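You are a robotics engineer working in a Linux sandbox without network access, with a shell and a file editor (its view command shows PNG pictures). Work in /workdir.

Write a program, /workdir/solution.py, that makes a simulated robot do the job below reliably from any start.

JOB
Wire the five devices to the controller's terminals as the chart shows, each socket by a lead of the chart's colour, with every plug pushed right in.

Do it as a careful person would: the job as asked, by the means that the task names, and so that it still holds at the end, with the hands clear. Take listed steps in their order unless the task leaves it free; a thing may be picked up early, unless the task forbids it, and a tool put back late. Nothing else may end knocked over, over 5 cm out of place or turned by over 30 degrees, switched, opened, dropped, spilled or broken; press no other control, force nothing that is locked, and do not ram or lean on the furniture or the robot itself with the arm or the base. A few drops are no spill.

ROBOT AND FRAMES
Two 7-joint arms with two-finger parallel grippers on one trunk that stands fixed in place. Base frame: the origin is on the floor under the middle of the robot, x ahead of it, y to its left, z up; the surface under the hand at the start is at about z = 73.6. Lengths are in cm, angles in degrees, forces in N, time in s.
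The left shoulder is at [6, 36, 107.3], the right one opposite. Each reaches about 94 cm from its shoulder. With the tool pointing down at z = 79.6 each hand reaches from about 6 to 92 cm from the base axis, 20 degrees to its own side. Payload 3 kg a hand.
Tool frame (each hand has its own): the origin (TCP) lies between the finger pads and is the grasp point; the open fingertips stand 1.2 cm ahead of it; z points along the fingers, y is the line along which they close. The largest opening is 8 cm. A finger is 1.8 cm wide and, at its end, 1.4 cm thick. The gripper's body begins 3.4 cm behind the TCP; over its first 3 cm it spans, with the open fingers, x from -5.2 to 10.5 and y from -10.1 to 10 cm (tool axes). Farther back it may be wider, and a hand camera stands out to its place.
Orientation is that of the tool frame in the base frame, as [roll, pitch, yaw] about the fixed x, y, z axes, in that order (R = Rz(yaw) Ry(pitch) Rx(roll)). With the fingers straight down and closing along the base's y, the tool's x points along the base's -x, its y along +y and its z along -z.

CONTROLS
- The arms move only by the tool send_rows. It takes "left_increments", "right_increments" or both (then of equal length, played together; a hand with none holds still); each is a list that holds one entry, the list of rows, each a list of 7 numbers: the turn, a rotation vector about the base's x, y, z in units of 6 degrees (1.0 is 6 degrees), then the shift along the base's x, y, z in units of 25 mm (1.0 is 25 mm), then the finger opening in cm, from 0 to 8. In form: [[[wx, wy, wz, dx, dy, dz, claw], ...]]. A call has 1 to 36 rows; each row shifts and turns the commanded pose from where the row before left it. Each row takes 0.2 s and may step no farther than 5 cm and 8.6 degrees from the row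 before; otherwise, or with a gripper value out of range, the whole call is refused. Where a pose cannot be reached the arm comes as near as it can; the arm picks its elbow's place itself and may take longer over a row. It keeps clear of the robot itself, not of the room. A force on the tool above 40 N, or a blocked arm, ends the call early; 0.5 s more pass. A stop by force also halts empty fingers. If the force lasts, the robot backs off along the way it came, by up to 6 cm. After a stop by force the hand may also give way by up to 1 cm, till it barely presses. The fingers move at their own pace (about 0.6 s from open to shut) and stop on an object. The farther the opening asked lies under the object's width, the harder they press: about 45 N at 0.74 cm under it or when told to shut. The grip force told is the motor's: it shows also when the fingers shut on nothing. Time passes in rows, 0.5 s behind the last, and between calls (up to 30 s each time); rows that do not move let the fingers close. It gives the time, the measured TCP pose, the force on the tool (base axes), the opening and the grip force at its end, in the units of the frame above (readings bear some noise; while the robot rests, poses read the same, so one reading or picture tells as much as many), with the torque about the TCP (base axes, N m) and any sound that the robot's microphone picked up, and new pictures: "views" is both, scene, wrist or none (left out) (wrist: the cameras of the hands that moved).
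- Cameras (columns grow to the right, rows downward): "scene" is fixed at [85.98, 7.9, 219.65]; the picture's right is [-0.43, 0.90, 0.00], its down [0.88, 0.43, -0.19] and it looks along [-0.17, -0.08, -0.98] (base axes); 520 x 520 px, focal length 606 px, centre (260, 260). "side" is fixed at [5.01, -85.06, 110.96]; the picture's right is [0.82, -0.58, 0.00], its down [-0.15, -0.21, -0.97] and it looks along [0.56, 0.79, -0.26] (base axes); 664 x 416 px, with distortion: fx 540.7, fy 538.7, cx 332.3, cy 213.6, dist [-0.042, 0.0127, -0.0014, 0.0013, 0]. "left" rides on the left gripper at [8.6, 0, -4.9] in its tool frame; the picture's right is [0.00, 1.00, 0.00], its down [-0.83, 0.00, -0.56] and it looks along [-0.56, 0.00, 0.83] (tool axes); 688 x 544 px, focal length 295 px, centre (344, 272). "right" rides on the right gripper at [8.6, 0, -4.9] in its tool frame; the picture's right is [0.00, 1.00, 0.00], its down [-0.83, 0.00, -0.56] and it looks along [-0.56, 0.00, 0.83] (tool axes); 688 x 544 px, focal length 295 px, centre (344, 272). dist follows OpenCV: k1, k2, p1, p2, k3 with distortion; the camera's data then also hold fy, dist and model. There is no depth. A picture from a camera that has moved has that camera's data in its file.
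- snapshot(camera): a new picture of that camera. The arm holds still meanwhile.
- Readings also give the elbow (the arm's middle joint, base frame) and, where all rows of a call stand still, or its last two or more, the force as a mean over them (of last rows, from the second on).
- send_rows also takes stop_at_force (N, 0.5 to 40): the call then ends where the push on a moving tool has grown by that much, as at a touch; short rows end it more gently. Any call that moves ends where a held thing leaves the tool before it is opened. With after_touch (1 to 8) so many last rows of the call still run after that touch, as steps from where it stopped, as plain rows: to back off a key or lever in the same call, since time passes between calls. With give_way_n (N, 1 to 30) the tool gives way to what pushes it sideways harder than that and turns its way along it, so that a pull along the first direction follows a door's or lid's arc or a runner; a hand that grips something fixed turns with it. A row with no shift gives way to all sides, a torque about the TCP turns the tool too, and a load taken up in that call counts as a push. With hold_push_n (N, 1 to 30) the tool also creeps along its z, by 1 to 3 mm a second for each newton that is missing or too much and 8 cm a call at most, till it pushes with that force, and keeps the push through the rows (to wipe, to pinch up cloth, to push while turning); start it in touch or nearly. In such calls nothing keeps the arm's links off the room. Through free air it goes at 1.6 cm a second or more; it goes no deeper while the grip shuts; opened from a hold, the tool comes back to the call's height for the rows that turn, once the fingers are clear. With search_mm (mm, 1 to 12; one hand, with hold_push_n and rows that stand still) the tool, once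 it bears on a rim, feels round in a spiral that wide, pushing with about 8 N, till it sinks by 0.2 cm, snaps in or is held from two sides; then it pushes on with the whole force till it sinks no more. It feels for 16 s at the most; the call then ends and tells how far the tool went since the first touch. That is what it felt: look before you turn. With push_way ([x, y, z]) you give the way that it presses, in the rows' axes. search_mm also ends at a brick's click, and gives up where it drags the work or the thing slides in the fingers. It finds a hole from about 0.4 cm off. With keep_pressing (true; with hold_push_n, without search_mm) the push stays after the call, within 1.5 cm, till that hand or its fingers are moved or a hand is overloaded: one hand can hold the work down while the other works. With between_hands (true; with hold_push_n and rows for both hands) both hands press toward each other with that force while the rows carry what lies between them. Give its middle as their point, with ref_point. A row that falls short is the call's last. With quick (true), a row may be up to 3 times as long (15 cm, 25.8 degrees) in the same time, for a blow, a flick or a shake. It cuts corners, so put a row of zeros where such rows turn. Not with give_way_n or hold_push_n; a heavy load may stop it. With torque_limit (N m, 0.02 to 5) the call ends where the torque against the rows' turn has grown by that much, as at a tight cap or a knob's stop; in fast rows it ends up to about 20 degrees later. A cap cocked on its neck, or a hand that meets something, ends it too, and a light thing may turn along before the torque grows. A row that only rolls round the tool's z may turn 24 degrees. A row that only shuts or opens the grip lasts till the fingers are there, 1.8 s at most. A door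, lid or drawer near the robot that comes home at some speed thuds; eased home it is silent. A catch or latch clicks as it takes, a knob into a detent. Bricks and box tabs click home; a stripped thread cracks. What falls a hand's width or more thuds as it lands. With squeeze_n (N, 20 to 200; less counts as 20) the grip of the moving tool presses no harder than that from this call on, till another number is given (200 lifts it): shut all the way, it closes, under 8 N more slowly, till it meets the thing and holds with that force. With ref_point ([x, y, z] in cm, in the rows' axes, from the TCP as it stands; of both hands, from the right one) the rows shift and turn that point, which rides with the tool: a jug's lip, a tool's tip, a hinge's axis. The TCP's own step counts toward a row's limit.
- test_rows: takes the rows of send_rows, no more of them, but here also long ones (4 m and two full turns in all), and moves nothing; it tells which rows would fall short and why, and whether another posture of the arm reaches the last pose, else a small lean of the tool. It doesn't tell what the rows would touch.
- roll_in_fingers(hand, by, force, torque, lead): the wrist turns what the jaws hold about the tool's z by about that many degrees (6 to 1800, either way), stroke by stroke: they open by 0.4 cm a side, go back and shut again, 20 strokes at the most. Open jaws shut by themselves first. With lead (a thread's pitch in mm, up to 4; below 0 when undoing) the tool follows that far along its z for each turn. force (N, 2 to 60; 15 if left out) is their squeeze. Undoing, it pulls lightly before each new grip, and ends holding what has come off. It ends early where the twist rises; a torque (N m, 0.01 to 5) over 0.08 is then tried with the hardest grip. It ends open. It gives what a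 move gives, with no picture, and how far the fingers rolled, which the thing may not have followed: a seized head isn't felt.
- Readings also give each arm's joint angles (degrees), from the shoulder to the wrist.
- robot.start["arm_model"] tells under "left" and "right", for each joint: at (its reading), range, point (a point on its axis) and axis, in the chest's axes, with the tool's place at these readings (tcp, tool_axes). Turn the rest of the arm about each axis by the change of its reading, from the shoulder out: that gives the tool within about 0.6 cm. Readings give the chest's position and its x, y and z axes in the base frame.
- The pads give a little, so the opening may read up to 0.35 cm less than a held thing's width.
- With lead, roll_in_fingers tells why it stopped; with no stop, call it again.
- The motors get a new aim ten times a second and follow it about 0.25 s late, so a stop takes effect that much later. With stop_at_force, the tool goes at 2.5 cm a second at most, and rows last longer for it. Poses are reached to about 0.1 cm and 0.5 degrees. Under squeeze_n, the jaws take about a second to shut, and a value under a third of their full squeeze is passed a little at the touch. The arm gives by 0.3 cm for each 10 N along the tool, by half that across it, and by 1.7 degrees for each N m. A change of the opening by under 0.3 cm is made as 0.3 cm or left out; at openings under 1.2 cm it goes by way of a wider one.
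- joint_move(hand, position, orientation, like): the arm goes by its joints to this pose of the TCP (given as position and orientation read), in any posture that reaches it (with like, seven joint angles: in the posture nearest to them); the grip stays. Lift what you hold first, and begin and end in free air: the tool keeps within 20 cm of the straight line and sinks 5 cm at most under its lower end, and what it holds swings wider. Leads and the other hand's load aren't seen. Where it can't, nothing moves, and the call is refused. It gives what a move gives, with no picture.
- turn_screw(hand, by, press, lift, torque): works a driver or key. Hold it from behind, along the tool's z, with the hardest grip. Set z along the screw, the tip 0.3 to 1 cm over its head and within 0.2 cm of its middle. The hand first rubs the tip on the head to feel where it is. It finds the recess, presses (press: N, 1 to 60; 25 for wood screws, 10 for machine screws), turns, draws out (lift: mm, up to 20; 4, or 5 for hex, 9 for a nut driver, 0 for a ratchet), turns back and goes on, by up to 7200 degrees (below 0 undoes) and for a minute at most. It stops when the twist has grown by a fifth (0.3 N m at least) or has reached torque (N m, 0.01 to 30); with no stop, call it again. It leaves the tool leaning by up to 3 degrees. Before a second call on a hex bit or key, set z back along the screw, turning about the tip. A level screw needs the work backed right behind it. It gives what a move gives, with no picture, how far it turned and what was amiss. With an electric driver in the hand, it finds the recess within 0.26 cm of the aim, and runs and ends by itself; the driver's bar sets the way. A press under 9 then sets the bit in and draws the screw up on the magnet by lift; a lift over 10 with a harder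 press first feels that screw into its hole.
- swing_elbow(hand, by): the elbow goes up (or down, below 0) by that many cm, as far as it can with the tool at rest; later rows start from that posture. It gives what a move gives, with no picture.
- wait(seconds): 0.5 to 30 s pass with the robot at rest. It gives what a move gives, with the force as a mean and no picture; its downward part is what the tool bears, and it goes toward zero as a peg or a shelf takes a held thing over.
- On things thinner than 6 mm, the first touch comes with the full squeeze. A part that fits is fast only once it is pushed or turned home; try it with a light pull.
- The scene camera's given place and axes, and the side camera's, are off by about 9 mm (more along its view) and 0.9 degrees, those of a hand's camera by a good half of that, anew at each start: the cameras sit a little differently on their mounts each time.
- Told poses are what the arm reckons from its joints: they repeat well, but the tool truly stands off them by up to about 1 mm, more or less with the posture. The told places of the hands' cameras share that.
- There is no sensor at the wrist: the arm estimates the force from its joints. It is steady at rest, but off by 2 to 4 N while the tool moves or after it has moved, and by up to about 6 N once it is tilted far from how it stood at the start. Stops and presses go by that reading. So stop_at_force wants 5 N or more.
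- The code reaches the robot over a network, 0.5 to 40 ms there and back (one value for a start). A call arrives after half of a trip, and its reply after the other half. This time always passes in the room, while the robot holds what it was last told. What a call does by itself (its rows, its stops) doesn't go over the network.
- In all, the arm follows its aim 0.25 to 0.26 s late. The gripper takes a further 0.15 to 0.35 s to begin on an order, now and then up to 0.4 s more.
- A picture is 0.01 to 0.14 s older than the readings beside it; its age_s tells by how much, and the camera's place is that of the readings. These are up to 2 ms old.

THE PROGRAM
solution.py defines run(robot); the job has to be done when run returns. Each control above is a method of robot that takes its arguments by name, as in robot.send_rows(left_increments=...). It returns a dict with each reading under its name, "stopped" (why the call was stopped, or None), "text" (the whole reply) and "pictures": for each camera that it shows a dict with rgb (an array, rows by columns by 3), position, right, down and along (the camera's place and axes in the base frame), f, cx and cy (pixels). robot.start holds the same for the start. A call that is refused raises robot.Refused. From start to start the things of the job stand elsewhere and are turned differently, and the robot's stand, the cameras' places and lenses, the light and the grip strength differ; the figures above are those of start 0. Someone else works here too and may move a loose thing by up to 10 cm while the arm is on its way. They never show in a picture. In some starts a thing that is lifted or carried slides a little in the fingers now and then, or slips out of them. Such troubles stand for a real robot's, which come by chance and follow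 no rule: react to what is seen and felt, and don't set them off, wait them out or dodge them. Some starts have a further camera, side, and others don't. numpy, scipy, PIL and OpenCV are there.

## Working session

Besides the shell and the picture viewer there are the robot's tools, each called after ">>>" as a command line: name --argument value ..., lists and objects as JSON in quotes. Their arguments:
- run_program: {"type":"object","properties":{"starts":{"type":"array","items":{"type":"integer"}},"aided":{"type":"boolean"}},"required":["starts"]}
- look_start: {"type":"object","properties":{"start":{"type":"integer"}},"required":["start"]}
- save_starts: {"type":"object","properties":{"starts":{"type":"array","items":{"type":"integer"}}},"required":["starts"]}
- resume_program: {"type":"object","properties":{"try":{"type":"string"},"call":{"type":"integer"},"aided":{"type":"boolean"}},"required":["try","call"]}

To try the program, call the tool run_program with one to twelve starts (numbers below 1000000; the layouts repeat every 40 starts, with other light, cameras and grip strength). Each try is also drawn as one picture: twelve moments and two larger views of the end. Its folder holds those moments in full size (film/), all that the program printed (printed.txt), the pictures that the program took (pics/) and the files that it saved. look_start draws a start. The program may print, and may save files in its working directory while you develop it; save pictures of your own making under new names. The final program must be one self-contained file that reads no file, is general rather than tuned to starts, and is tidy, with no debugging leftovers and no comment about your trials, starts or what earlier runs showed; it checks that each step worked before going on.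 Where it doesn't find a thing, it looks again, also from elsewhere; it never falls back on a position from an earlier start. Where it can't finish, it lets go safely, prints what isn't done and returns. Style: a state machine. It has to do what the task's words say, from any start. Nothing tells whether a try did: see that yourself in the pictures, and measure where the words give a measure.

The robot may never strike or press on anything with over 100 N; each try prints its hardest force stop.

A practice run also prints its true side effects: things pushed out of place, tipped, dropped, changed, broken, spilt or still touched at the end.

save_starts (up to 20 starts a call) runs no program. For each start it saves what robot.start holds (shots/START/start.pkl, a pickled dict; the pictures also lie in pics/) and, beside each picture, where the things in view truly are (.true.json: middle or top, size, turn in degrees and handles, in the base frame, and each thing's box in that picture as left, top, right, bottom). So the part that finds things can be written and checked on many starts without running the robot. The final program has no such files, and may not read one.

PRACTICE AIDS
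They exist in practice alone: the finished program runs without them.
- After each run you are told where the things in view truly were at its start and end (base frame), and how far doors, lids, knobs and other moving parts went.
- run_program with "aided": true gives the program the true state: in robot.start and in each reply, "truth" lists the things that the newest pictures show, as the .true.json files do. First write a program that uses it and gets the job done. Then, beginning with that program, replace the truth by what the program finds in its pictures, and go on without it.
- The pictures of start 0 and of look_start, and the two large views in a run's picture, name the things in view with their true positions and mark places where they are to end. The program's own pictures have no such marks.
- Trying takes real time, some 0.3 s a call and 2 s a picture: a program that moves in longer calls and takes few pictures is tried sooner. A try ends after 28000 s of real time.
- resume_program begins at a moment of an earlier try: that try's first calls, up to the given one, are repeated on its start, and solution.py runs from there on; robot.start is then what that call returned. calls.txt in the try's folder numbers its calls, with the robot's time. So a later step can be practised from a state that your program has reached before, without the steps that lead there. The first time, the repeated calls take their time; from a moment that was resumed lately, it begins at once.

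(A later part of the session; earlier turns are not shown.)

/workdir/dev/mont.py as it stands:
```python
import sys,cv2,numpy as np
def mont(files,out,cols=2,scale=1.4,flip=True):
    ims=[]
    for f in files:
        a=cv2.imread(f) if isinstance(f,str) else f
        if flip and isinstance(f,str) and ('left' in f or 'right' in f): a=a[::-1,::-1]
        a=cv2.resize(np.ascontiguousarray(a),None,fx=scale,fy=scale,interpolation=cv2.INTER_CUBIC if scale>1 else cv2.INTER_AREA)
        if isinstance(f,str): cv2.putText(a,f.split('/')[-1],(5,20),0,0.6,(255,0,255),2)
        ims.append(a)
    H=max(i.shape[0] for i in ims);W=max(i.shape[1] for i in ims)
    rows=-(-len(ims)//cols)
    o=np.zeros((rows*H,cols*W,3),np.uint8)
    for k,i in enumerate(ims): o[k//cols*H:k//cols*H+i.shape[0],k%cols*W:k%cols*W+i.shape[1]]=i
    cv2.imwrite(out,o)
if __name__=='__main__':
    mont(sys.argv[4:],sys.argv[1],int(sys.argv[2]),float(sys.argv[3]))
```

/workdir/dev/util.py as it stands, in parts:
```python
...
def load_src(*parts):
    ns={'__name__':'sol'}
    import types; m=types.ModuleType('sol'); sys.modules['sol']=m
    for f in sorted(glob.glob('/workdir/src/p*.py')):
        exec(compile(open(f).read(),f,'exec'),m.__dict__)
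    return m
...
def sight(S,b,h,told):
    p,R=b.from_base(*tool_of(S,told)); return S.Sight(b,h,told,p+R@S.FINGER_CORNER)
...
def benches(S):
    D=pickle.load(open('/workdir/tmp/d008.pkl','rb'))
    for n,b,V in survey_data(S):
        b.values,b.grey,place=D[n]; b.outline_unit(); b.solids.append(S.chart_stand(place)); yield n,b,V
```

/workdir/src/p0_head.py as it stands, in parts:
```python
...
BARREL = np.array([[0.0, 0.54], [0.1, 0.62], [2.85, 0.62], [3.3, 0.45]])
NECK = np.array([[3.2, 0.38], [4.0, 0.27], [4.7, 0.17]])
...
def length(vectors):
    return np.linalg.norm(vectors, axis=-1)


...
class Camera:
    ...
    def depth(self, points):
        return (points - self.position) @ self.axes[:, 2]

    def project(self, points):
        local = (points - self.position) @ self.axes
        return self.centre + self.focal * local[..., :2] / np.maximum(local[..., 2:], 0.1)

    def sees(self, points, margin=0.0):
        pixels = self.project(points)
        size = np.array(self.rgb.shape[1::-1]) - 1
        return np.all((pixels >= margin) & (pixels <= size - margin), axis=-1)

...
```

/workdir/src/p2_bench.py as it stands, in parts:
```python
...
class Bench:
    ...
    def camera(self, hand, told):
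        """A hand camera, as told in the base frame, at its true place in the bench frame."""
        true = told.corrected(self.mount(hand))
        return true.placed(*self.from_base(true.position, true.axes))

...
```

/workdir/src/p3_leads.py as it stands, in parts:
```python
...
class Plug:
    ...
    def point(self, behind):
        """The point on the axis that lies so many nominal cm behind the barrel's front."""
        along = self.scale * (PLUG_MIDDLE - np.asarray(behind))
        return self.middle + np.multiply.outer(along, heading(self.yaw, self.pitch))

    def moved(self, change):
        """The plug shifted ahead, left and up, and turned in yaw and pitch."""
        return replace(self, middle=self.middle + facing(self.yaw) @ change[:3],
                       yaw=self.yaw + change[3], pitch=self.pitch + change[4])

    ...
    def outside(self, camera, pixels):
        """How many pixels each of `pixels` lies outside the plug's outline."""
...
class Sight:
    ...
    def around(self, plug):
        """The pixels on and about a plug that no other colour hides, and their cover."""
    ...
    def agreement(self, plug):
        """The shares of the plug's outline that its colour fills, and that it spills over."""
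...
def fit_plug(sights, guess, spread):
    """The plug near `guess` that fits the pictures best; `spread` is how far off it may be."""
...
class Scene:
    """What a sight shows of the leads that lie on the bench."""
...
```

```bash
cd /workdir; grep -E 'TOUCH|STOP' runs/010*/log.txt | cut -c1-200; head -20 runs/010*/log.txt | cut -c1-200;  python3 dev/mont.py tmp/a.png 2 1.2 $(ls runs/010*/pics/*left.png | tail -2)
```

```text
TOUCH left 9.8 8.6 height over tcp 4.49 extent 1.78
  23 34.2/26 l[ 9.66 24.56  7.07] y-90 t0.7 F[0 1 1] w2.11 STOP stopped in row 8 (left hand): the force on the tool changed by as much as was asked; the commanded pose now lies on the row's line 
TOUCH left 9.8 7 height over tcp 6.09 extent 5.13
  26 38.3/29 l[ 9.85 24.59  3.99] y-90 t-0.0 F[0 1 1] w2.11 STOP stopped in row 8 (left hand): the force on the tool changed by as much as was asked; the commanded pose now lies on the row's line 
TOUCH left 9.8 4 height over tcp 9.09 extent 5.17
TOUCH left 3 6 height over tcp 7.09 extent 1.94
TOUCH left 0 6 height over tcp 7.09 extent 1.87
  37 64.8/46 r[  9.73 -24.59   6.  ] y90 t0.4 F[ 0 -3  1] w2.11 STOP stopped in row 8 (right hand): the force on the tool changed by as much as was asked; the commanded pose now lies on the row's lin 
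TOUCH right 9.8 6 height over tcp 7.09 extent 5.16
TOUCH right 3 6 height over tcp 7.09 extent 1.89
TOUCH right 0 6 height over tcp 7.09 extent 1.87
  1 2.5/1 l[40.15 16.96 32.05] y-0 t10.0 F[ 0 -1  0] w8.00 r[ 40.02 -17.05  31.99] y0 t9.9 F[0 0 1] w8.00  
  2 4.8/2 l[40.07 16.94 20.1 ] y-15 t15.1 F[ 0 -1  0] w8.00 r[ 39.95 -17.01  20.  ] y15 t15.0 F[ 0 -2  1] w8.00  
  3 snap left
  4 snap right
  5 9.0/7 l[-6.93 14.47 14.03] y10 t20.1 F[ 2 -1  0] w8.00 r[ -7.   -14.53  14.01] y-10 t20.0 F[0 1 1] w8.00  
  6 snap left
  7 snap right
  8 11.6/10 l[-11.88  23.94  14.02] y-40 t14.8 F[-1  0  2] w8.00 r[-12.   -24.01  14.01] y40 t15.2 F[ 2  1 -1] w8.00  
  9 snap left
  10 snap right
  11 14.0/12 l[-8.95 22.01 13.09] y-90 t0.2 F[ 0 -1  1] w2.11 r[ -9.05 -22.03  12.94] y90 t-0.1 F[ 0 -2 -2] w2.11  
  12 snap left
  13 snap right
  14 17.6/15 l[-3.04 19.95 22.01] y-0 t-21.0 F[0 0 0] w2.11 r[ -3.05 -19.95  21.96] y0 t-21.2 F[ 1 -1  0] w2.11  
  15 snap left
  16 snap right
  17 20.4/18 r[-10.08 -48.03  26.03] y-0 t0.2 F[0 1 0] w2.11  
  18 24.4/21 l[ 9.8  26.97  8.1 ] y-90 t0.2 F[0 0 0] w2.11  
  19 25.3/21 l[ 9.73 25.47  8.71] y-90 t0.2 F[1 1 0] w2.11  
  20 29.6/23 l[ 9.75 21.21  8.68] y-90 t0.5 F[1 5 1] w2.11  
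```

View /workdir/tmp/a.png

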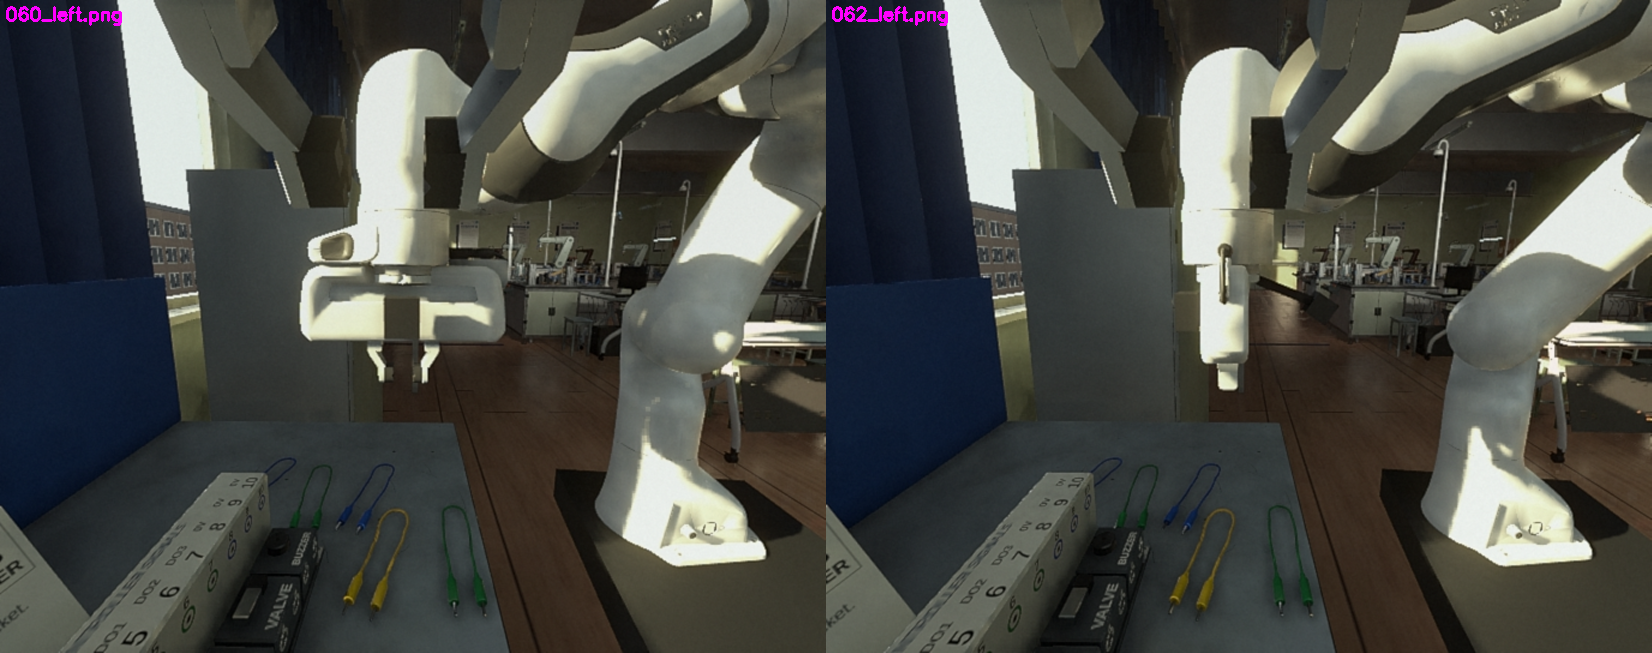

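```bash
cd /workdir && cat > dev/t_prof.py <<'E'
from util import *
from scipy.optimize import least_squares
np.set_printoptions(suppress=True,precision=3,linewidth=200)
S=load_src(); B0=S.BARREL.copy(); N0=S.NECK.copy(); R=[]
for n,b,V in benches(S):
  for h in S.HANDS:
    S.BARREL=B0; S.NECK=N0
    ss=[sight(S,b,h,V[h][k]) for k in (6,1,2,7,8)]; sc=S.Scene(ss[0],[]); items=[]
    for p in sc.plugs:
        for s in ss[1:]:
            pts=p.point([-.5,5]); px=s.camera.project(pts)
            if s.camera.sees(pts,20).all() and px[:,1].max()<s.finger_row-10 and s.camera.depth(p.middle)<19:
                q=S.fit_plug([s],p,S.LYING_SPREAD*[1,1,.01,1,.01]); a=s.agreement(q)
                if a[0]>.97 and a[1]<.02 and S.length(q.middle-p.middle)<.15: items.append((s.camera,q,*s.around(q)))
    items=items[:7]
    if len(items)<4: continue
    def err(v):
        S.BARREL=np.array([[0,v[0]-.07],[.08,v[0]],[v[1],v[0]],[v[2],v[3]]]); S.NECK=np.array([[3.2,v[4]],[4.0,v[5]],[4.7,.17]])
        return np.concatenate([S.expit(-q.moved(np.array([v[6+3*i],v[7+3*i],0,v[8+3*i],0])).outside(c,px)/.6)-own for i,(c,q,px,own) in enumerate(items)])
    r=least_squares(err,np.r_[.62,2.85,3.3,.45,.38,.27,np.zeros(3*len(items))],max_nfev=12); print(n,h,len(items),r.x[:6]); R.append(r.x[:6])
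print(np.median(R,0))
E
python3 dev/t_prof.py
```

```text
10 left 4 [0.617 2.908 3.231 0.448 0.378 0.229]
10 right 7 [0.611 2.92  3.399 0.311 0.363 0.079]
17 left 7 [0.614 2.868 3.284 0.395 0.367 0.254]
17 right 7 [0.608 2.913 3.271 0.402 0.375 0.027]
20 left 7 [ 0.632  2.886  3.288  0.394  0.38  -0.13 ]
20 right 7 [0.621 2.818 3.43  0.318 0.353 0.183]
23 left 7 [0.618 2.878 3.232 0.446 0.374 0.2  ]
23 right 7 [0.616 2.897 3.292 0.397 0.379 0.168]
3 left 7 [0.612 2.881 3.239 0.418 0.356 0.195]
3 right 7 [ 0.619  2.912  3.263  0.416  0.371 -0.128]
40 left 4 [0.621 2.852 3.371 0.313 0.345 0.223]
40 right 7 [ 0.618  2.868  3.256  0.404  0.366 -0.257]
6 left 6 [0.624 2.808 3.531 0.277 0.353 0.141]
6 right 7 [0.618 2.902 3.287 0.405 0.362 0.238]
8 left 7 [ 0.62   2.908  3.289  0.39   0.369 -0.241]
8 right 7 [0.615 2.871 3.476 0.274 0.359 0.023]
[0.618 2.883 3.287 0.396 0.367 0.154]
```

```bash
cd /workdir && ls && ls src dev && wc -l src/* && cat src/p0_head.py src/p1_rig.py
```

```text
dev
pics
runs
shots
solution.py
src
start0
tmp
dev:
base0.py
mont.py
ortho0.py
spy.py
t_bench.py
t_cal.py
t_chart.py
t_col.py
t_geo.py
t_ortho.py
t_plug.py
t_prof.py
tri0.py
util.py
x_survey.py
x_touch.py

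src:
p0_head.py
p1_rig.py
p2_bench.py
p3_leads.py
p4_plan.py
p5_job.py
  188 src/p0_head.py
  155 src/p1_rig.py
  278 src/p2_bench.py
  232 src/p3_leads.py
  144 src/p4_plan.py
   37 src/p5_job.py
 1034 total
"""Wires five devices to a controller with ten patch leads, as its chart shows.

Lengths are in cm and angles in degrees. Most of the work is done in the bench
frame: its origin lies on the bench under the middle of the devices' front, x
points into the sockets, y to the left and z up.
"""
import itertools
import math
import re
from dataclasses import dataclass, field, replace

import cv2
import numpy as np
from scipy import ndimage
from scipy.optimize import least_squares, linear_sum_assignment, minimize
from scipy.spatial import ConvexHull, cKDTree
from scipy.spatial.transform import Rotation
from scipy.special import expit

HANDS = ("left", "right")
SIDE = {"left": 1, "right": -1}
OTHER = {"left": "right", "right": "left"}
RED, YELLOW, GREEN, BLUE = COLOURS = range(4)
COLOUR_NAMES = ("red", "yellow", "green", "blue")
HUES = np.array([0.0, 50.0, 135.0, 214.0])
HUE_SPREAD = np.array([25.0, 25.0, 40.0, 30.0])
PALEST = np.array([0.38, 0.42, 0.25, 0.32])

# The equipment, at its nominal size; its true scale is measured.
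DEVICE_ROW, TERMINAL_ROW = 0, 1
TERMINAL_COLOURS = [RED] * 2 + [YELLOW] * 2 + [GREEN] * 3 + [BLUE] * 3
BENCH_HEIGHT, BENCH_FRONT, BENCH_BACK, BENCH_SIDE = 74.0, -23.3, 42.0, 61.0
PITCH, ROW_DEPTH, ROW_HEIGHT = 3.7, (0.0, 6.43), (3.3, 10.11)
RING_RADII, HOLE_RADIUS = (0.62, 0.95), 0.27
UNIT_BOXES = (((-0.6, 13.4), 20.5, 0.6), ((0.0, 6.4), 18.4, 5.2),
              ((1.8, 6.4), 16.5, 6.8), ((6.4, 12.9), 19.1, 12.9))  # depth, half width, top
LABEL_OFFSET, LABEL_SIZE = np.array([1.29, 0.0, 2.69]), 0.65
CHART_LEAN, CHART_HALF_WIDTH, CHART_LENGTH, CHART_NUMBERS = 30.0, 22.6, 32.8, 26.06
CHART_COLUMNS = np.add.outer(8.72 * np.arange(2, -3, -1), [1.97, -1.97]).ravel()

# A plug, as radii at distances behind the front of its barrel.
BARREL = np.array([[0.0, 0.54], [0.1, 0.62], [2.85, 0.62], [3.3, 0.45]])
NECK = np.array([[3.2, 0.38], [4.0, 0.27], [4.7, 0.17]])
PLUG_RADIUS, PLUG_MIDDLE, PLUG_END, PIN_LENGTH = 0.62, 1.6, 4.0, 1.6
CABLE_RADIUS, CABLE_LENGTH = 0.2, 29.0
LYING_SPREAD = np.array([0.6, 0.6, 0.03, 20.0, 1.0])

# The robot.
ROW_TIME, ROW_TURN, ROWS_PER_CALL = 0.2, 7.5, 36
FAST, CARRYING, SLOW = 23.0, 14.0, 2.5
WIDE_OPEN = 8.0
CAMERA_ON_TOOL = np.array([8.6, 0.0, -4.9])
FINGER_CORNER = np.array([0.88, 0.0, 1.0])
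FINGER_LENGTH, FINGER_HALF_WIDTH, FINGER_THICKNESS = 1.2, 0.9, 1.43
WRIST_HEIGHT, WRIST_OFFSET, ARM_LENGTH = 20.7, 8.8, 70.0

# The way of working.
PICK_OPENING, TUG_OPENING = 2.1, 1.6
GRIP_DEPTH, FINGER_FLOOR = 0.6, 0.1
HOVER, TRAVEL_HEIGHT, HANGING_HEIGHT = 7.0, 17.0, 34.0
TAIL_BEHIND, STAND_OFF = 7.5, 0.8

DOWN = np.diag([-1.0, 1.0, -1.0])
UP = np.array([0.0, 0.0, 1.0])
INWARD = np.array([1.0, 0.0, 0.0])


# ---------------------------------------------------------------- geometry and pictures

def turn(axis, degrees):
    return Rotation.from_euler(axis, degrees, degrees=True).as_matrix()


def heading(yaw, pitch=0.0):
    yaw, pitch = math.radians(yaw), math.radians(pitch)
    level = math.cos(pitch)
    return np.array([level * math.cos(yaw), level * math.sin(yaw), math.sin(pitch)])


def facing(yaw, pitch=0.0):
    """The axes ahead, left and up of something that points this way."""
    return np.column_stack([heading(yaw, pitch), heading(yaw + 90), heading(yaw, pitch + 90)])


def tool_axes(yaw=0.0, tilt=0.0):
    """Fingers down with the camera behind them, facing `yaw`; `tilt` swings them ahead."""
    return facing(yaw, tilt) @ DOWN


def bearing(vectors):
    return np.degrees(np.arctan2(vectors[..., 1], vectors[..., 0]))


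def wrap(degrees):
    return (degrees + 180.0) % 360.0 - 180.0


def length(vectors):
    return np.linalg.norm(vectors, axis=-1)


def lattice(*ranges):
    """All combinations of the values, one to a row."""
    return np.stack(np.meshgrid(*ranges, indexing="ij"), axis=-1).reshape(-1, len(ranges))


def sample(image, pixels):
    """Bilinear values of an image at (column, row) pairs; zero outside it."""
    flat = np.asarray(pixels, np.float32).reshape(-1, 2)
    grid = np.pad(flat, ((0, 256 - len(flat) % 256), (0, 0))).reshape(-1, 256, 2)
    values = cv2.remap(image, grid, None, cv2.INTER_LINEAR).reshape((-1,) + image.shape[2:])
    return values[:len(flat)].reshape(pixels.shape[:-1] + image.shape[2:])


def chroma(rgb):
    red, green, blue = np.moveaxis(rgb, -1, 0)
    return np.stack([red - (green + blue) / 2, 0.866 * (green - blue)], axis=-1)


def nearest_colour(logs):
    return int(np.abs(wrap(bearing(chroma(logs)) - HUES)).argmin())


def colour_cover(rgb, grey):
    """For each of the leads' colours, the share of each pixel that it covers."""
    balanced = (cv2.GaussianBlur(rgb.astype(np.float32), (0, 0), 0.6) + 10) / (grey + 10)
    tint = chroma(np.log(balanced))
    hue, purity, amount = bearing(tint), length(tint), length(chroma(np.sqrt(balanced)))
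    covers = []
    for colour in COLOURS:
        alike = np.abs(wrap(hue - HUES[colour])) < HUE_SPREAD[colour]
        own = (amount * alike * np.clip(4 * purity / PALEST[colour] - 3, 0, 1)).astype(np.float32)
        full = np.maximum(cv2.dilate(own, np.ones((5, 5))), 0.5 * PALEST[colour])
        covers.append(np.clip(2 * own / full - 0.5, 0, 1))
    return np.array(covers, np.float32)


class Camera:
    """A pinhole camera with its picture; the columns of `axes` are right, down and along."""

    def __init__(self, rgb, position, axes, focal, centre):
        self.rgb, self.position, self.axes = rgb, position, axes
        self.focal, self.centre = focal, centre

    @classmethod
    def of(cls, picture):
        axes = np.column_stack([picture[key] for key in ("right", "down", "along")])
        return cls(np.ascontiguousarray(picture["rgb"], np.uint8),
                   np.array(picture["position"], float), Rotation.from_matrix(axes).as_matrix(),
                   picture["f"], np.array([picture["cx"], picture["cy"]]) - 0.5)

    def placed(self, position, axes):
        return Camera(self.rgb, position, axes, self.focal, self.centre)

    def corrected(self, mount):
        """The camera shifted and turned on its mount, in its own axes."""
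        spin = Rotation.from_rotvec(mount[3:], degrees=True).as_matrix()
        return self.placed(self.position + self.axes @ mount[:3], self.axes @ spin)

    def depth(self, points):
        return (points - self.position) @ self.axes[:, 2]

    def project(self, points):
        local = (points - self.position) @ self.axes
        return self.centre + self.focal * local[..., :2] / np.maximum(local[..., 2:], 0.1)

    def sees(self, points, margin=0.0):
        pixels = self.project(points)
        size = np.array(self.rgb.shape[1::-1]) - 1
        return np.all((pixels >= margin) & (pixels <= size - margin), axis=-1)

    def at_height(self, pixels, height):
        rays = (pixels - self.centre) / self.focal @ self.axes[:, :2].T + self.axes[:, 2]
        return self.position + rays * (height - self.position[2]) / np.minimum(rays[..., 2:], -1e-3)

    def read(self, image, points):
        return sample(image, self.project(points))


class Solid:
    """A convex obstacle."""

    def __init__(self, corners):
        self.corners = corners
        self.faces = np.unique(ConvexHull(corners).equations.round(6), axis=0)

    def gap(self, points):
        return (points @ self.faces[:, :3].T + self.faces[:, 3]).max(axis=-1)


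# ---------------------------------------------------------------- the arms

@dataclass
class Pose:
    """A pose of the tool; its yaw counts on beyond a half turn, as the wrist does."""
    place: np.ndarray
    yaw: float = 0.0
    tilt: float = 0.0

    def __post_init__(self):
        self.place = np.array(self.place, float)

    @property
    def axes(self):
        return tool_axes(self.yaw, self.tilt)

    def shifted(self, by):
        return Pose(self.place + by, self.yaw, self.tilt)

    def at_height(self, height):
        return Pose([*self.place[:2], height], self.yaw, self.tilt)

    def towards(self, other, share):
        return Pose(self.place + share * (other.place - self.place),
                    self.yaw + share * (other.yaw - self.yaw),
                    self.tilt + share * (other.tilt - self.tilt))


class Rig:
    """Moves the hands through poses of the bench frame and keeps the newest readings."""

    def __init__(self, robot, bench):
        self.robot, self.bench = robot, bench
        self.reply = robot.start
        self.sounds = set()
        self.opening = {hand: WIDE_OPEN for hand in HANDS}
        self.yaw = {hand: 0.0 for hand in HANDS}
        self.aim = {hand: self.reading(hand) for hand in HANDS}
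        self.models = robot.start["arm_model"]

    def reading(self, hand):
        """The tool's measured place and axes in the base frame."""
        axes = Rotation.from_euler("xyz", self.reply[hand + "_orientation"], degrees=True)
        return np.array(self.reply[hand + "_position"], float), axes.as_matrix()

    def tool(self, hand):
        return self.bench.from_base(*self.reading(hand))

    def as_pose(self, hand, place, axes):
        yaw = math.degrees(math.atan2(-axes[0, 1], axes[1, 1]))
        tilt = math.degrees(math.atan2(-axes[2, 0], -axes[2, 2]))
        return Pose(place, self.yaw[hand] + wrap(yaw - self.yaw[hand]), tilt)

    def pose(self, hand):
        return self.as_pose(hand, *self.tool(hand))

    def width(self, hand):
        return self.reply[hand + "_width"]

    def shoulder(self, hand):
        place = np.add(self.reply["chest position"], self.models[hand]["point"][1])
        return self.bench.from_base(place, np.eye(3))[0]

    def spare_turn(self, hand, pose):
        """About how much farther the wrist could turn than it does at this pose."""
        low, high = self.models[hand]["range"][-1]
        angle = pose.yaw - bearing(pose.place - self.shoulder(hand))
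        return min(angle - low, high - angle)

    def spare_reach(self, hand, pose):
        """How much farther the arm could stretch than it does at this pose."""
        wrist = (pose.place - self.shoulder(hand)) @ pose.axes - WRIST_HEIGHT * UP
        return ARM_LENGTH - math.hypot(length(wrist[:2]) - WRIST_OFFSET, wrist[2])

    def within_reach(self, hand, pose):
        """The pose, drawn towards the shoulder as far as is needed."""
        inward = heading(bearing(self.shoulder(hand) - pose.place))
        return pose.shifted(1.2 * max(0.0, 1.0 - self.spare_reach(hand, pose)) * inward)

    def steps(self, hand, path, speed):
        """The path from the commanded pose on, cut into one pose for each row."""
        poses = [self.as_pose(hand, *self.bench.from_base(*self.aim[hand]))]
        for goal in path:
            start = poses[-1]
            angle = math.hypot(goal.yaw - start.yaw, goal.tilt - start.tilt)
            count = math.ceil(max(length(goal.place - start.place) / (speed * ROW_TIME),
                                  angle / ROW_TURN, 1))
            poses += [start.towards(goal, (k + 1) / count) for k in range(count)]
        return poses[1:]

    def rows(self, hand, poses):
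        frames = [self.aim[hand]] + [self.bench.to_base(pose.place, pose.axes) for pose in poses]
        return [[*(Rotation.from_matrix(axes @ last_axes.T).as_rotvec(degrees=True) / 6).tolist(),
                 *((place - last_place) / 2.5).tolist(), self.opening[hand]]
                for (last_place, last_axes), (place, axes) in zip(frames, frames[1:])]

    def send(self, rows, **options):
        increments = {hand + "_increments": [rows[hand]] for hand in rows}
        self.reply = self.robot.send_rows(**increments, **options)
        for heard in re.findall(r"heard:(.*)", self.reply["text"]):
            self.sounds.update(re.findall(r"\w+", heard))
        for hand in HANDS:
            if self.reply["stopped"] or length(self.reading(hand)[0] - self.aim[hand][0]) > 1.0:
                self.aim[hand] = self.reading(hand)

    def move_both(self, paths, speed=FAST, settle=0, **options):
        """Takes each hand along its path; tells whether they all got to the end."""
        steps = {hand: self.steps(hand, path, speed) for hand, path in paths.items()}
        count = max(map(len, steps.values())) + settle
        for first in range(0, count, ROWS_PER_CALL):
            rows = {}
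            for hand, poses in steps.items():
                part = (poses + poses[-1:] * count)[first:min(first + ROWS_PER_CALL, count)]
                rows[hand] = self.rows(hand, part)
                self.aim[hand] = self.bench.to_base(part[-1].place, part[-1].axes)
                self.yaw[hand] = part[len(part) // 2].yaw
            self.send(rows, **options)
            self.yaw = {hand: self.pose(hand).yaw for hand in HANDS}
            if self.reply["stopped"]:
                return False
        return all(self.is_at(hand, path[-1]) for hand, path in paths.items())

    def move(self, hand, *path, **options):
        return self.move_both({hand: path}, **options)

    def is_at(self, hand, goal):
        pose = self.pose(hand)
        return length(pose.place - goal.place) < 0.6 and abs(pose.yaw - goal.yaw) < 4.0

    def stay(self, hand, count, **options):
        self.send({hand: [[0.0] * 6 + [self.opening[hand]]] * count}, **options)

    def grip(self, hand, opening):
        self.opening[hand] = float(opening)
        self.stay(hand, 2)

    def can_reach(self, hand, *path):
        poses = self.steps(hand, path, FAST)
        stride = math.ceil(len(poses) / ROWS_PER_CALL)
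        rows = self.rows(hand, poses[::-stride][::-1])
        try:
            reply = self.robot.test_rows(**{hand + "_increments": [rows]})
        except self.robot.Refused:
            return False
        return "every row is in reach" in reply["text"]

    def picture(self, hand):
        """A new picture with the camera's place as the robot tells it."""
        return Camera.of(self.robot.snapshot(camera=hand)["pictures"][hand])

    def sight(self, hand):
        place, axes = self.tool(hand)
        return Sight(self.bench, hand, self.picture(hand), place + axes @ FINGER_CORNER)
```

```bash
cd /workdir && cat src/p2_bench.py
```

```text
# ---------------------------------------------------------------- the bench

def ring_template(row, size):
    """A socket's ring, light on dark, at `size` pixels to the nominal cm."""
    half = round(1.1 * size)
    radius = np.hypot(*np.mgrid[-half:half + 1, -half:half + 1])

    def disc(edge):
        return np.clip(edge * size - radius + 0.5, 0, 1)

    ring = disc(RING_RADII[1]) - disc(RING_RADII[0])
    if row == TERMINAL_ROW:
        ring += 0.7 * disc(HOLE_RADIUS)
    return cv2.GaussianBlur(ring.astype(np.float32), (0, 0), 0.07 * size)


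def ring_images(rgb):
    """One grey picture for each row of sockets, in which that row's rings are light."""
    darkest = np.log(rgb.min(axis=2).astype(np.float32) + 25)
    return darkest, -darkest


def upright_grid(centre, yaw, half_width, half_height, size):
    across = np.arange(-round(half_width * size), round(half_width * size) + 1) / size
    upward = np.arange(-round(half_height * size), round(half_height * size) + 1) / size
    return centre + across[None, :, None] * heading(yaw + 90) + upward[:, None, None] * UP


def match_rings(camera, image, template, grid):
    """How ring-like the picture is at the grid's inner points, and those points."""
    scores = cv2.matchTemplate(camera.read(image, grid), template, cv2.TM_CCOEFF_NORMED)
    half = len(template) // 2
    return scores, grid[half:-half, half:-half]


def peak_offset(before, peak, after):
    return 0.5 * (before - after) / min(before - 2 * peak + after, -1e-9)


def search_sockets(camera):
    """The best rough place of both socket rows in a picture, as (score, x, y, z, yaw)."""
    size = 20 / PITCH
    images = ring_images(camera.rgb)
    templates = [ring_template(row, size) for row in (DEVICE_ROW, TERMINAL_ROW)]
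    best = (-1.0, 0.0, 0.0, 0.0, 0.0)
    for yaw in np.arange(-21.0, 21.1, 3.5):
        for distance in 12.0 * 1.05 ** np.arange(34):
            middle = np.append((camera.position + distance * heading(yaw))[:2], BENCH_HEIGHT)
            total = 0.0
            for row in (TERMINAL_ROW, DEVICE_ROW):
                centre = middle + ROW_DEPTH[row] * heading(yaw) + ROW_HEIGHT[row] * UP
                grid = upright_grid(centre, yaw, 50.0, 4.0, size)
                scores, points = match_rings(camera, images[row], templates[row], grid)
                total = total + cv2.dilate(np.clip(scores, 0.35, 0.8), np.ones((5, 7)))
            span = total.shape[1] - 180
            comb = sum(total[:, 20 * k:20 * k + span] for k in range(10)) / 20
            comb = cv2.blur(comb, (5, 3))
            i, j = np.unravel_index(comb.argmax(), comb.shape)
            place = points[i, j + 90] - ROW_HEIGHT[DEVICE_ROW] * UP
            best = max(best, (float(comb[i, j]), *place, yaw))
    return best


class Bench:
    """Where the sockets are and how the hand cameras sit on their mounts."""

    def __init__(self):
        self.values = np.concatenate([[0.0, 0.0, BENCH_HEIGHT, 0.0, 1.0], np.zeros(12)])
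        self.sightings, self.finger_sightings = [], []
        self.solids, self.grey = [], {}

    @property
    def origin(self):
        return self.values[:3]

    @property
    def axes(self):
        return turn("z", self.values[3])

    @property
    def scale(self):
        return self.values[4]

    def socket(self, row, index):
        return self.scale * np.array([ROW_DEPTH[row], (4.5 - index) * PITCH, ROW_HEIGHT[row]])

    def from_base(self, place, axes):
        return (place - self.origin) @ self.axes, self.axes.T @ axes

    def to_base(self, place, axes):
        return self.origin + self.axes @ place, self.axes @ axes

    def mount(self, hand):
        return self.values[5:11] if hand == "left" else self.values[11:]

    def camera(self, hand, told):
        """A hand camera, as told in the base frame, at its true place in the bench frame."""
        true = told.corrected(self.mount(hand))
        return true.placed(*self.from_base(true.position, true.axes))

    def find_ring(self, camera, images, row, index, reach):
        """The point of the socket's face at which its ring is seen, or None."""
        expected = self.socket(row, index)
        if not camera.sees(expected, 14):
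            return None
        size = 20.0
        half = 1.1 * self.scale + reach
        scores, points = match_rings(camera, images[row], ring_template(row, size * self.scale),
                                     upright_grid(expected, 0.0, half, half, size))
        i, j = np.unravel_index(scores.argmax(), scores.shape)
        if scores[i, j] < 0.7 or i in (0, len(scores) - 1) or j in (0, len(scores) - 1):
            return None
        return points[i, j] + np.array([0.0, peak_offset(*scores[i, j - 1:j + 2]),
                                        peak_offset(*scores[i - 1:i + 2, j])]) / size

    def sight(self, views, reach):
        self.sightings = []
        for hand, told in views:
            camera, images = self.camera(hand, told), ring_images(told.rgb)
            found = {(row, index): self.find_ring(camera, images, row, index, reach)
                     for row in (DEVICE_ROW, TERMINAL_ROW) for index in range(10)}
            sockets = [socket for socket, point in found.items() if point is not None]
            if len(sockets) >= 3:
                pixels = camera.project(np.array([found[socket] for socket in sockets]))
                self.sightings.append((hand, told, sockets, pixels))

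    def misses(self):
        """How far, in pixels, each ring was seen from where it is reckoned to be."""
        return np.concatenate([
            self.camera(hand, told).project(np.array([self.socket(*s) for s in sockets])) - pixels
            for hand, told, sockets, pixels in self.sightings])

    def adjust(self):
        """Fits the bench's place and scale and both camera mounts to the rings seen."""
        usual = np.concatenate([[BENCH_HEIGHT, 0.0, 1.0], np.zeros(12)])
        spread = np.array([1.0, 30.0, 0.03] + ([0.5] * 3 + [0.35] * 3) * 2)

        def errors(values):
            self.values = values
            fingers = [told.corrected(self.mount(hand)).project(FINGER_CORNER) - pixel
                       for hand, told, pixel in self.finger_sightings]
            return np.concatenate([self.misses().ravel() / 0.6, (values[2:] - usual) / spread,
                                   *fingers * 8])

        self.values = least_squares(errors, self.values, loss="soft_l1", x_scale="jac").x

    def count_from_the_left(self):
        """Shifts the rows by whole sockets until the terminals' colours are in their order."""
        circle = np.array([[0.0, math.cos(a), math.sin(a)] for a in np.arange(12) * math.pi / 6])
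        seen = []
        for hand, told, sockets, _ in self.sightings:
            camera = self.camera(hand, told)
            for index in (index for row, index in sockets if row == TERMINAL_ROW):
                ring, face = (np.log(camera.read(camera.rgb, self.socket(TERMINAL_ROW, index)
                                                 + radius * circle) + 10.0) for radius in (0.8, 1.4))
                seen.append((index, nearest_colour(np.median(ring, 0) - np.median(face, 0))))
        shift = max(range(-6, 7), key=lambda by: sum(
            0 <= index + by < 10 and TERMINAL_COLOURS[index + by] == colour
            for index, colour in seen) - 0.1 * abs(by))
        self.values[:3] += shift * PITCH * self.scale * self.axes[:, 1]

    def fit(self, views):
        """Refines the bench on (hand, camera) views; tells whether they bear it out."""
        for reach in (1.4, 1.0, 0.5):
            self.sight(views, reach)
            if not self.sightings:
                return False
            self.adjust()
            if reach > 1.0:
                self.count_from_the_left()
        sockets = {socket for _, _, seen, _ in self.sightings for socket in seen}
        return len(sockets) >= 14 and np.median(length(self.misses())) < 1.0

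    def sight_fingers(self, hand, views, opening):
        """Notes where the fingertips show in views whose cameras are told in the tool's frame."""
        camera = views[0].corrected(self.mount(hand))
        slopes = np.abs([np.gradient(ndimage.gaussian_filter(np.log(view.rgb.mean(axis=2) + 20), 1))
                         for view in views])
        down, across = np.sqrt(slopes).mean(axis=0).astype(np.float32)
        shifts = lattice(*[np.arange(-8.0, 8.1, 0.25)] * 2)[:, None]
        half = opening / 2
        ends = lattice([0.0], np.outer([-1, 1], half + np.linspace(0.2, 1.2, 6)).ravel(), [0.0])
        faces = lattice([0.0], [-half, half], np.linspace(-0.6, -0.15, 6))
        scores = sum(sample(slope, camera.project(FINGER_CORNER + points) + shifts).mean(axis=1)
                     for slope, points in ((down, ends), (across, faces)))
        pixel = camera.project(FINGER_CORNER) + shifts[scores.argmax(), 0]
        self.finger_sightings.append((hand, views[0], pixel))

    def measure_grey(self, hand, told):
        camera = self.camera(hand, told)
        points = lattice(np.arange(BENCH_FRONT + 1, -2), np.arange(-BENCH_SIDE, BENCH_SIDE), [0.0])
        self.grey[hand] = np.median(camera.read(camera.rgb, points[camera.sees(points)]), axis=0)

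    def outline_unit(self):
        self.solids = [Solid(self.scale * lattice(depth, (-half, half), (0.0, top)))
                       for depth, half, top in UNIT_BOXES]

    def gap(self, points):
        """About how far the points are from the unit and the chart."""
        return np.min([solid.gap(points) for solid in self.solids], axis=0)


def inside_edge(points):
    """How far the points lie inside the bench's edges."""
    x, y = points[..., 0], points[..., 1]
    return np.min([x - BENCH_FRONT, BENCH_BACK - x, BENCH_SIDE - np.abs(y)], axis=0)


# ---------------------------------------------------------------- the chart

def on_chart(place, spots):
    """Bench points for (left, up) spots on a chart that stands at (x, y, yaw, scale)."""
    x, y, yaw, scale = place
    return np.array([x, y, 0.0]) + scale * spots @ facing(yaw, -CHART_LEAN)[:, 1:].T


def find_chart(sights):
    """The place of the chart, from its ten coloured bars."""
    bars = lattice(CHART_COLUMNS, (18.7, 21.4, 24.1))
    around = np.vstack([lattice(CHART_COLUMNS, (17.6, 25.2)),
                        lattice(np.add.outer(CHART_COLUMNS, (-1.6, 1.6)).ravel(), (19.0, 23.7))])
    images = [(sight.camera, cv2.GaussianBlur(sight.coloured, (0, 0), 2.0)) for sight in sights]

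    def match(place, shifts=np.zeros((1, 1, 3))):
        return np.mean([camera.read(image, on_chart(place, bars) + shifts).mean(axis=1)
                        - camera.read(image, on_chart(place, around) + shifts).mean(axis=1)
                        for camera, image in images], axis=0)

    shifts = lattice(np.arange(10.0, 38.0, 0.8), np.arange(-20.0, 20.0, 0.7), [0.0])[:, None]
    tries = [(match((0.0, 0.0, yaw, scale), shifts), yaw, scale)
             for yaw in range(-24, 25, 4) for scale in np.arange(0.78, 1.1, 0.035)]
    scores, yaw, scale = max(tries, key=lambda each: each[0].max())
    simplex = np.vstack([np.zeros(4), np.diag([0.5, 0.5, 2.0, -0.02])])

    def refined(foot, yaw, scale):
        guess = np.array([*foot[:2], yaw, scale])
        return minimize(lambda place: -match(place)[0], guess, method="Nelder-Mead",
                        options={"initial_simplex": guess + simplex, "xatol": 0.01}).x

    *foot, yaw, scale = refined(shifts[scores.argmax(), 0], yaw, scale)
    device = scale * (CHART_COLUMNS[0] - CHART_COLUMNS[2]) * heading(yaw + 90)[:2]
    return max((refined(foot + count * device, yaw, scale) for count in range(-2, 3)), key=match)


def chart_stand(place):
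    board = on_chart(place, lattice((-CHART_HALF_WIDTH, CHART_HALF_WIDTH), (0.0, CHART_LENGTH)))
    return Solid(np.vstack([board, board * (1, 1, 0) + 6.0 * heading(place[2])]))


def best_picture(sights, points):
    """The picture at the points, from the nearest of the sights that show the most of them."""
    camera = max((sight.camera for sight in sights), key=lambda each: (
        each.sees(points).mean(), -length(points - each.position).mean()))
    return camera.read(camera.rgb, points)


def read_chart(sights, place, bench):
    """The terminal of each device socket, or None if the chart can't be made out.

    The chart's numbers are compared with those printed on the controller's top, and the
    colour of each bar has to agree with the ring of the terminal so found.
    """
    spots = 0.09 * lattice(range(-23, 24), range(-19, 20)).reshape(47, 39, 2)
    label = bench.scale * (LABEL_OFFSET + LABEL_SIZE * spots[4:-4, 4:-4] @ np.eye(3)[[1, 0]])
    labels = [best_picture(sights, bench.socket(TERMINAL_ROW, k) + label) for k in range(10)]
    likeness, colours = [], []
    for column in CHART_COLUMNS:
        number = best_picture(sights, on_chart(place, spots + (column, CHART_NUMBERS)))
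        likeness.append([cv2.matchTemplate(number, each, cv2.TM_CCOEFF_NORMED).max()
                         for each in labels])
        bar_and_paper = lattice((column, column + 1.7), (18.8, 19.3, 23.5, 24.0)).reshape(2, 4, 2)
        bar, paper = np.log(best_picture(sights, on_chart(place, bar_and_paper)) + 10.0).mean(axis=1)
        colours.append(nearest_colour(bar - paper))
    scores = np.array(likeness) * np.equal.outer(colours, TERMINAL_COLOURS)
    sockets, terminals = linear_sum_assignment(scores, maximize=True)
    return terminals.tolist() if scores[sockets, terminals].min() > 0.6 else None
```

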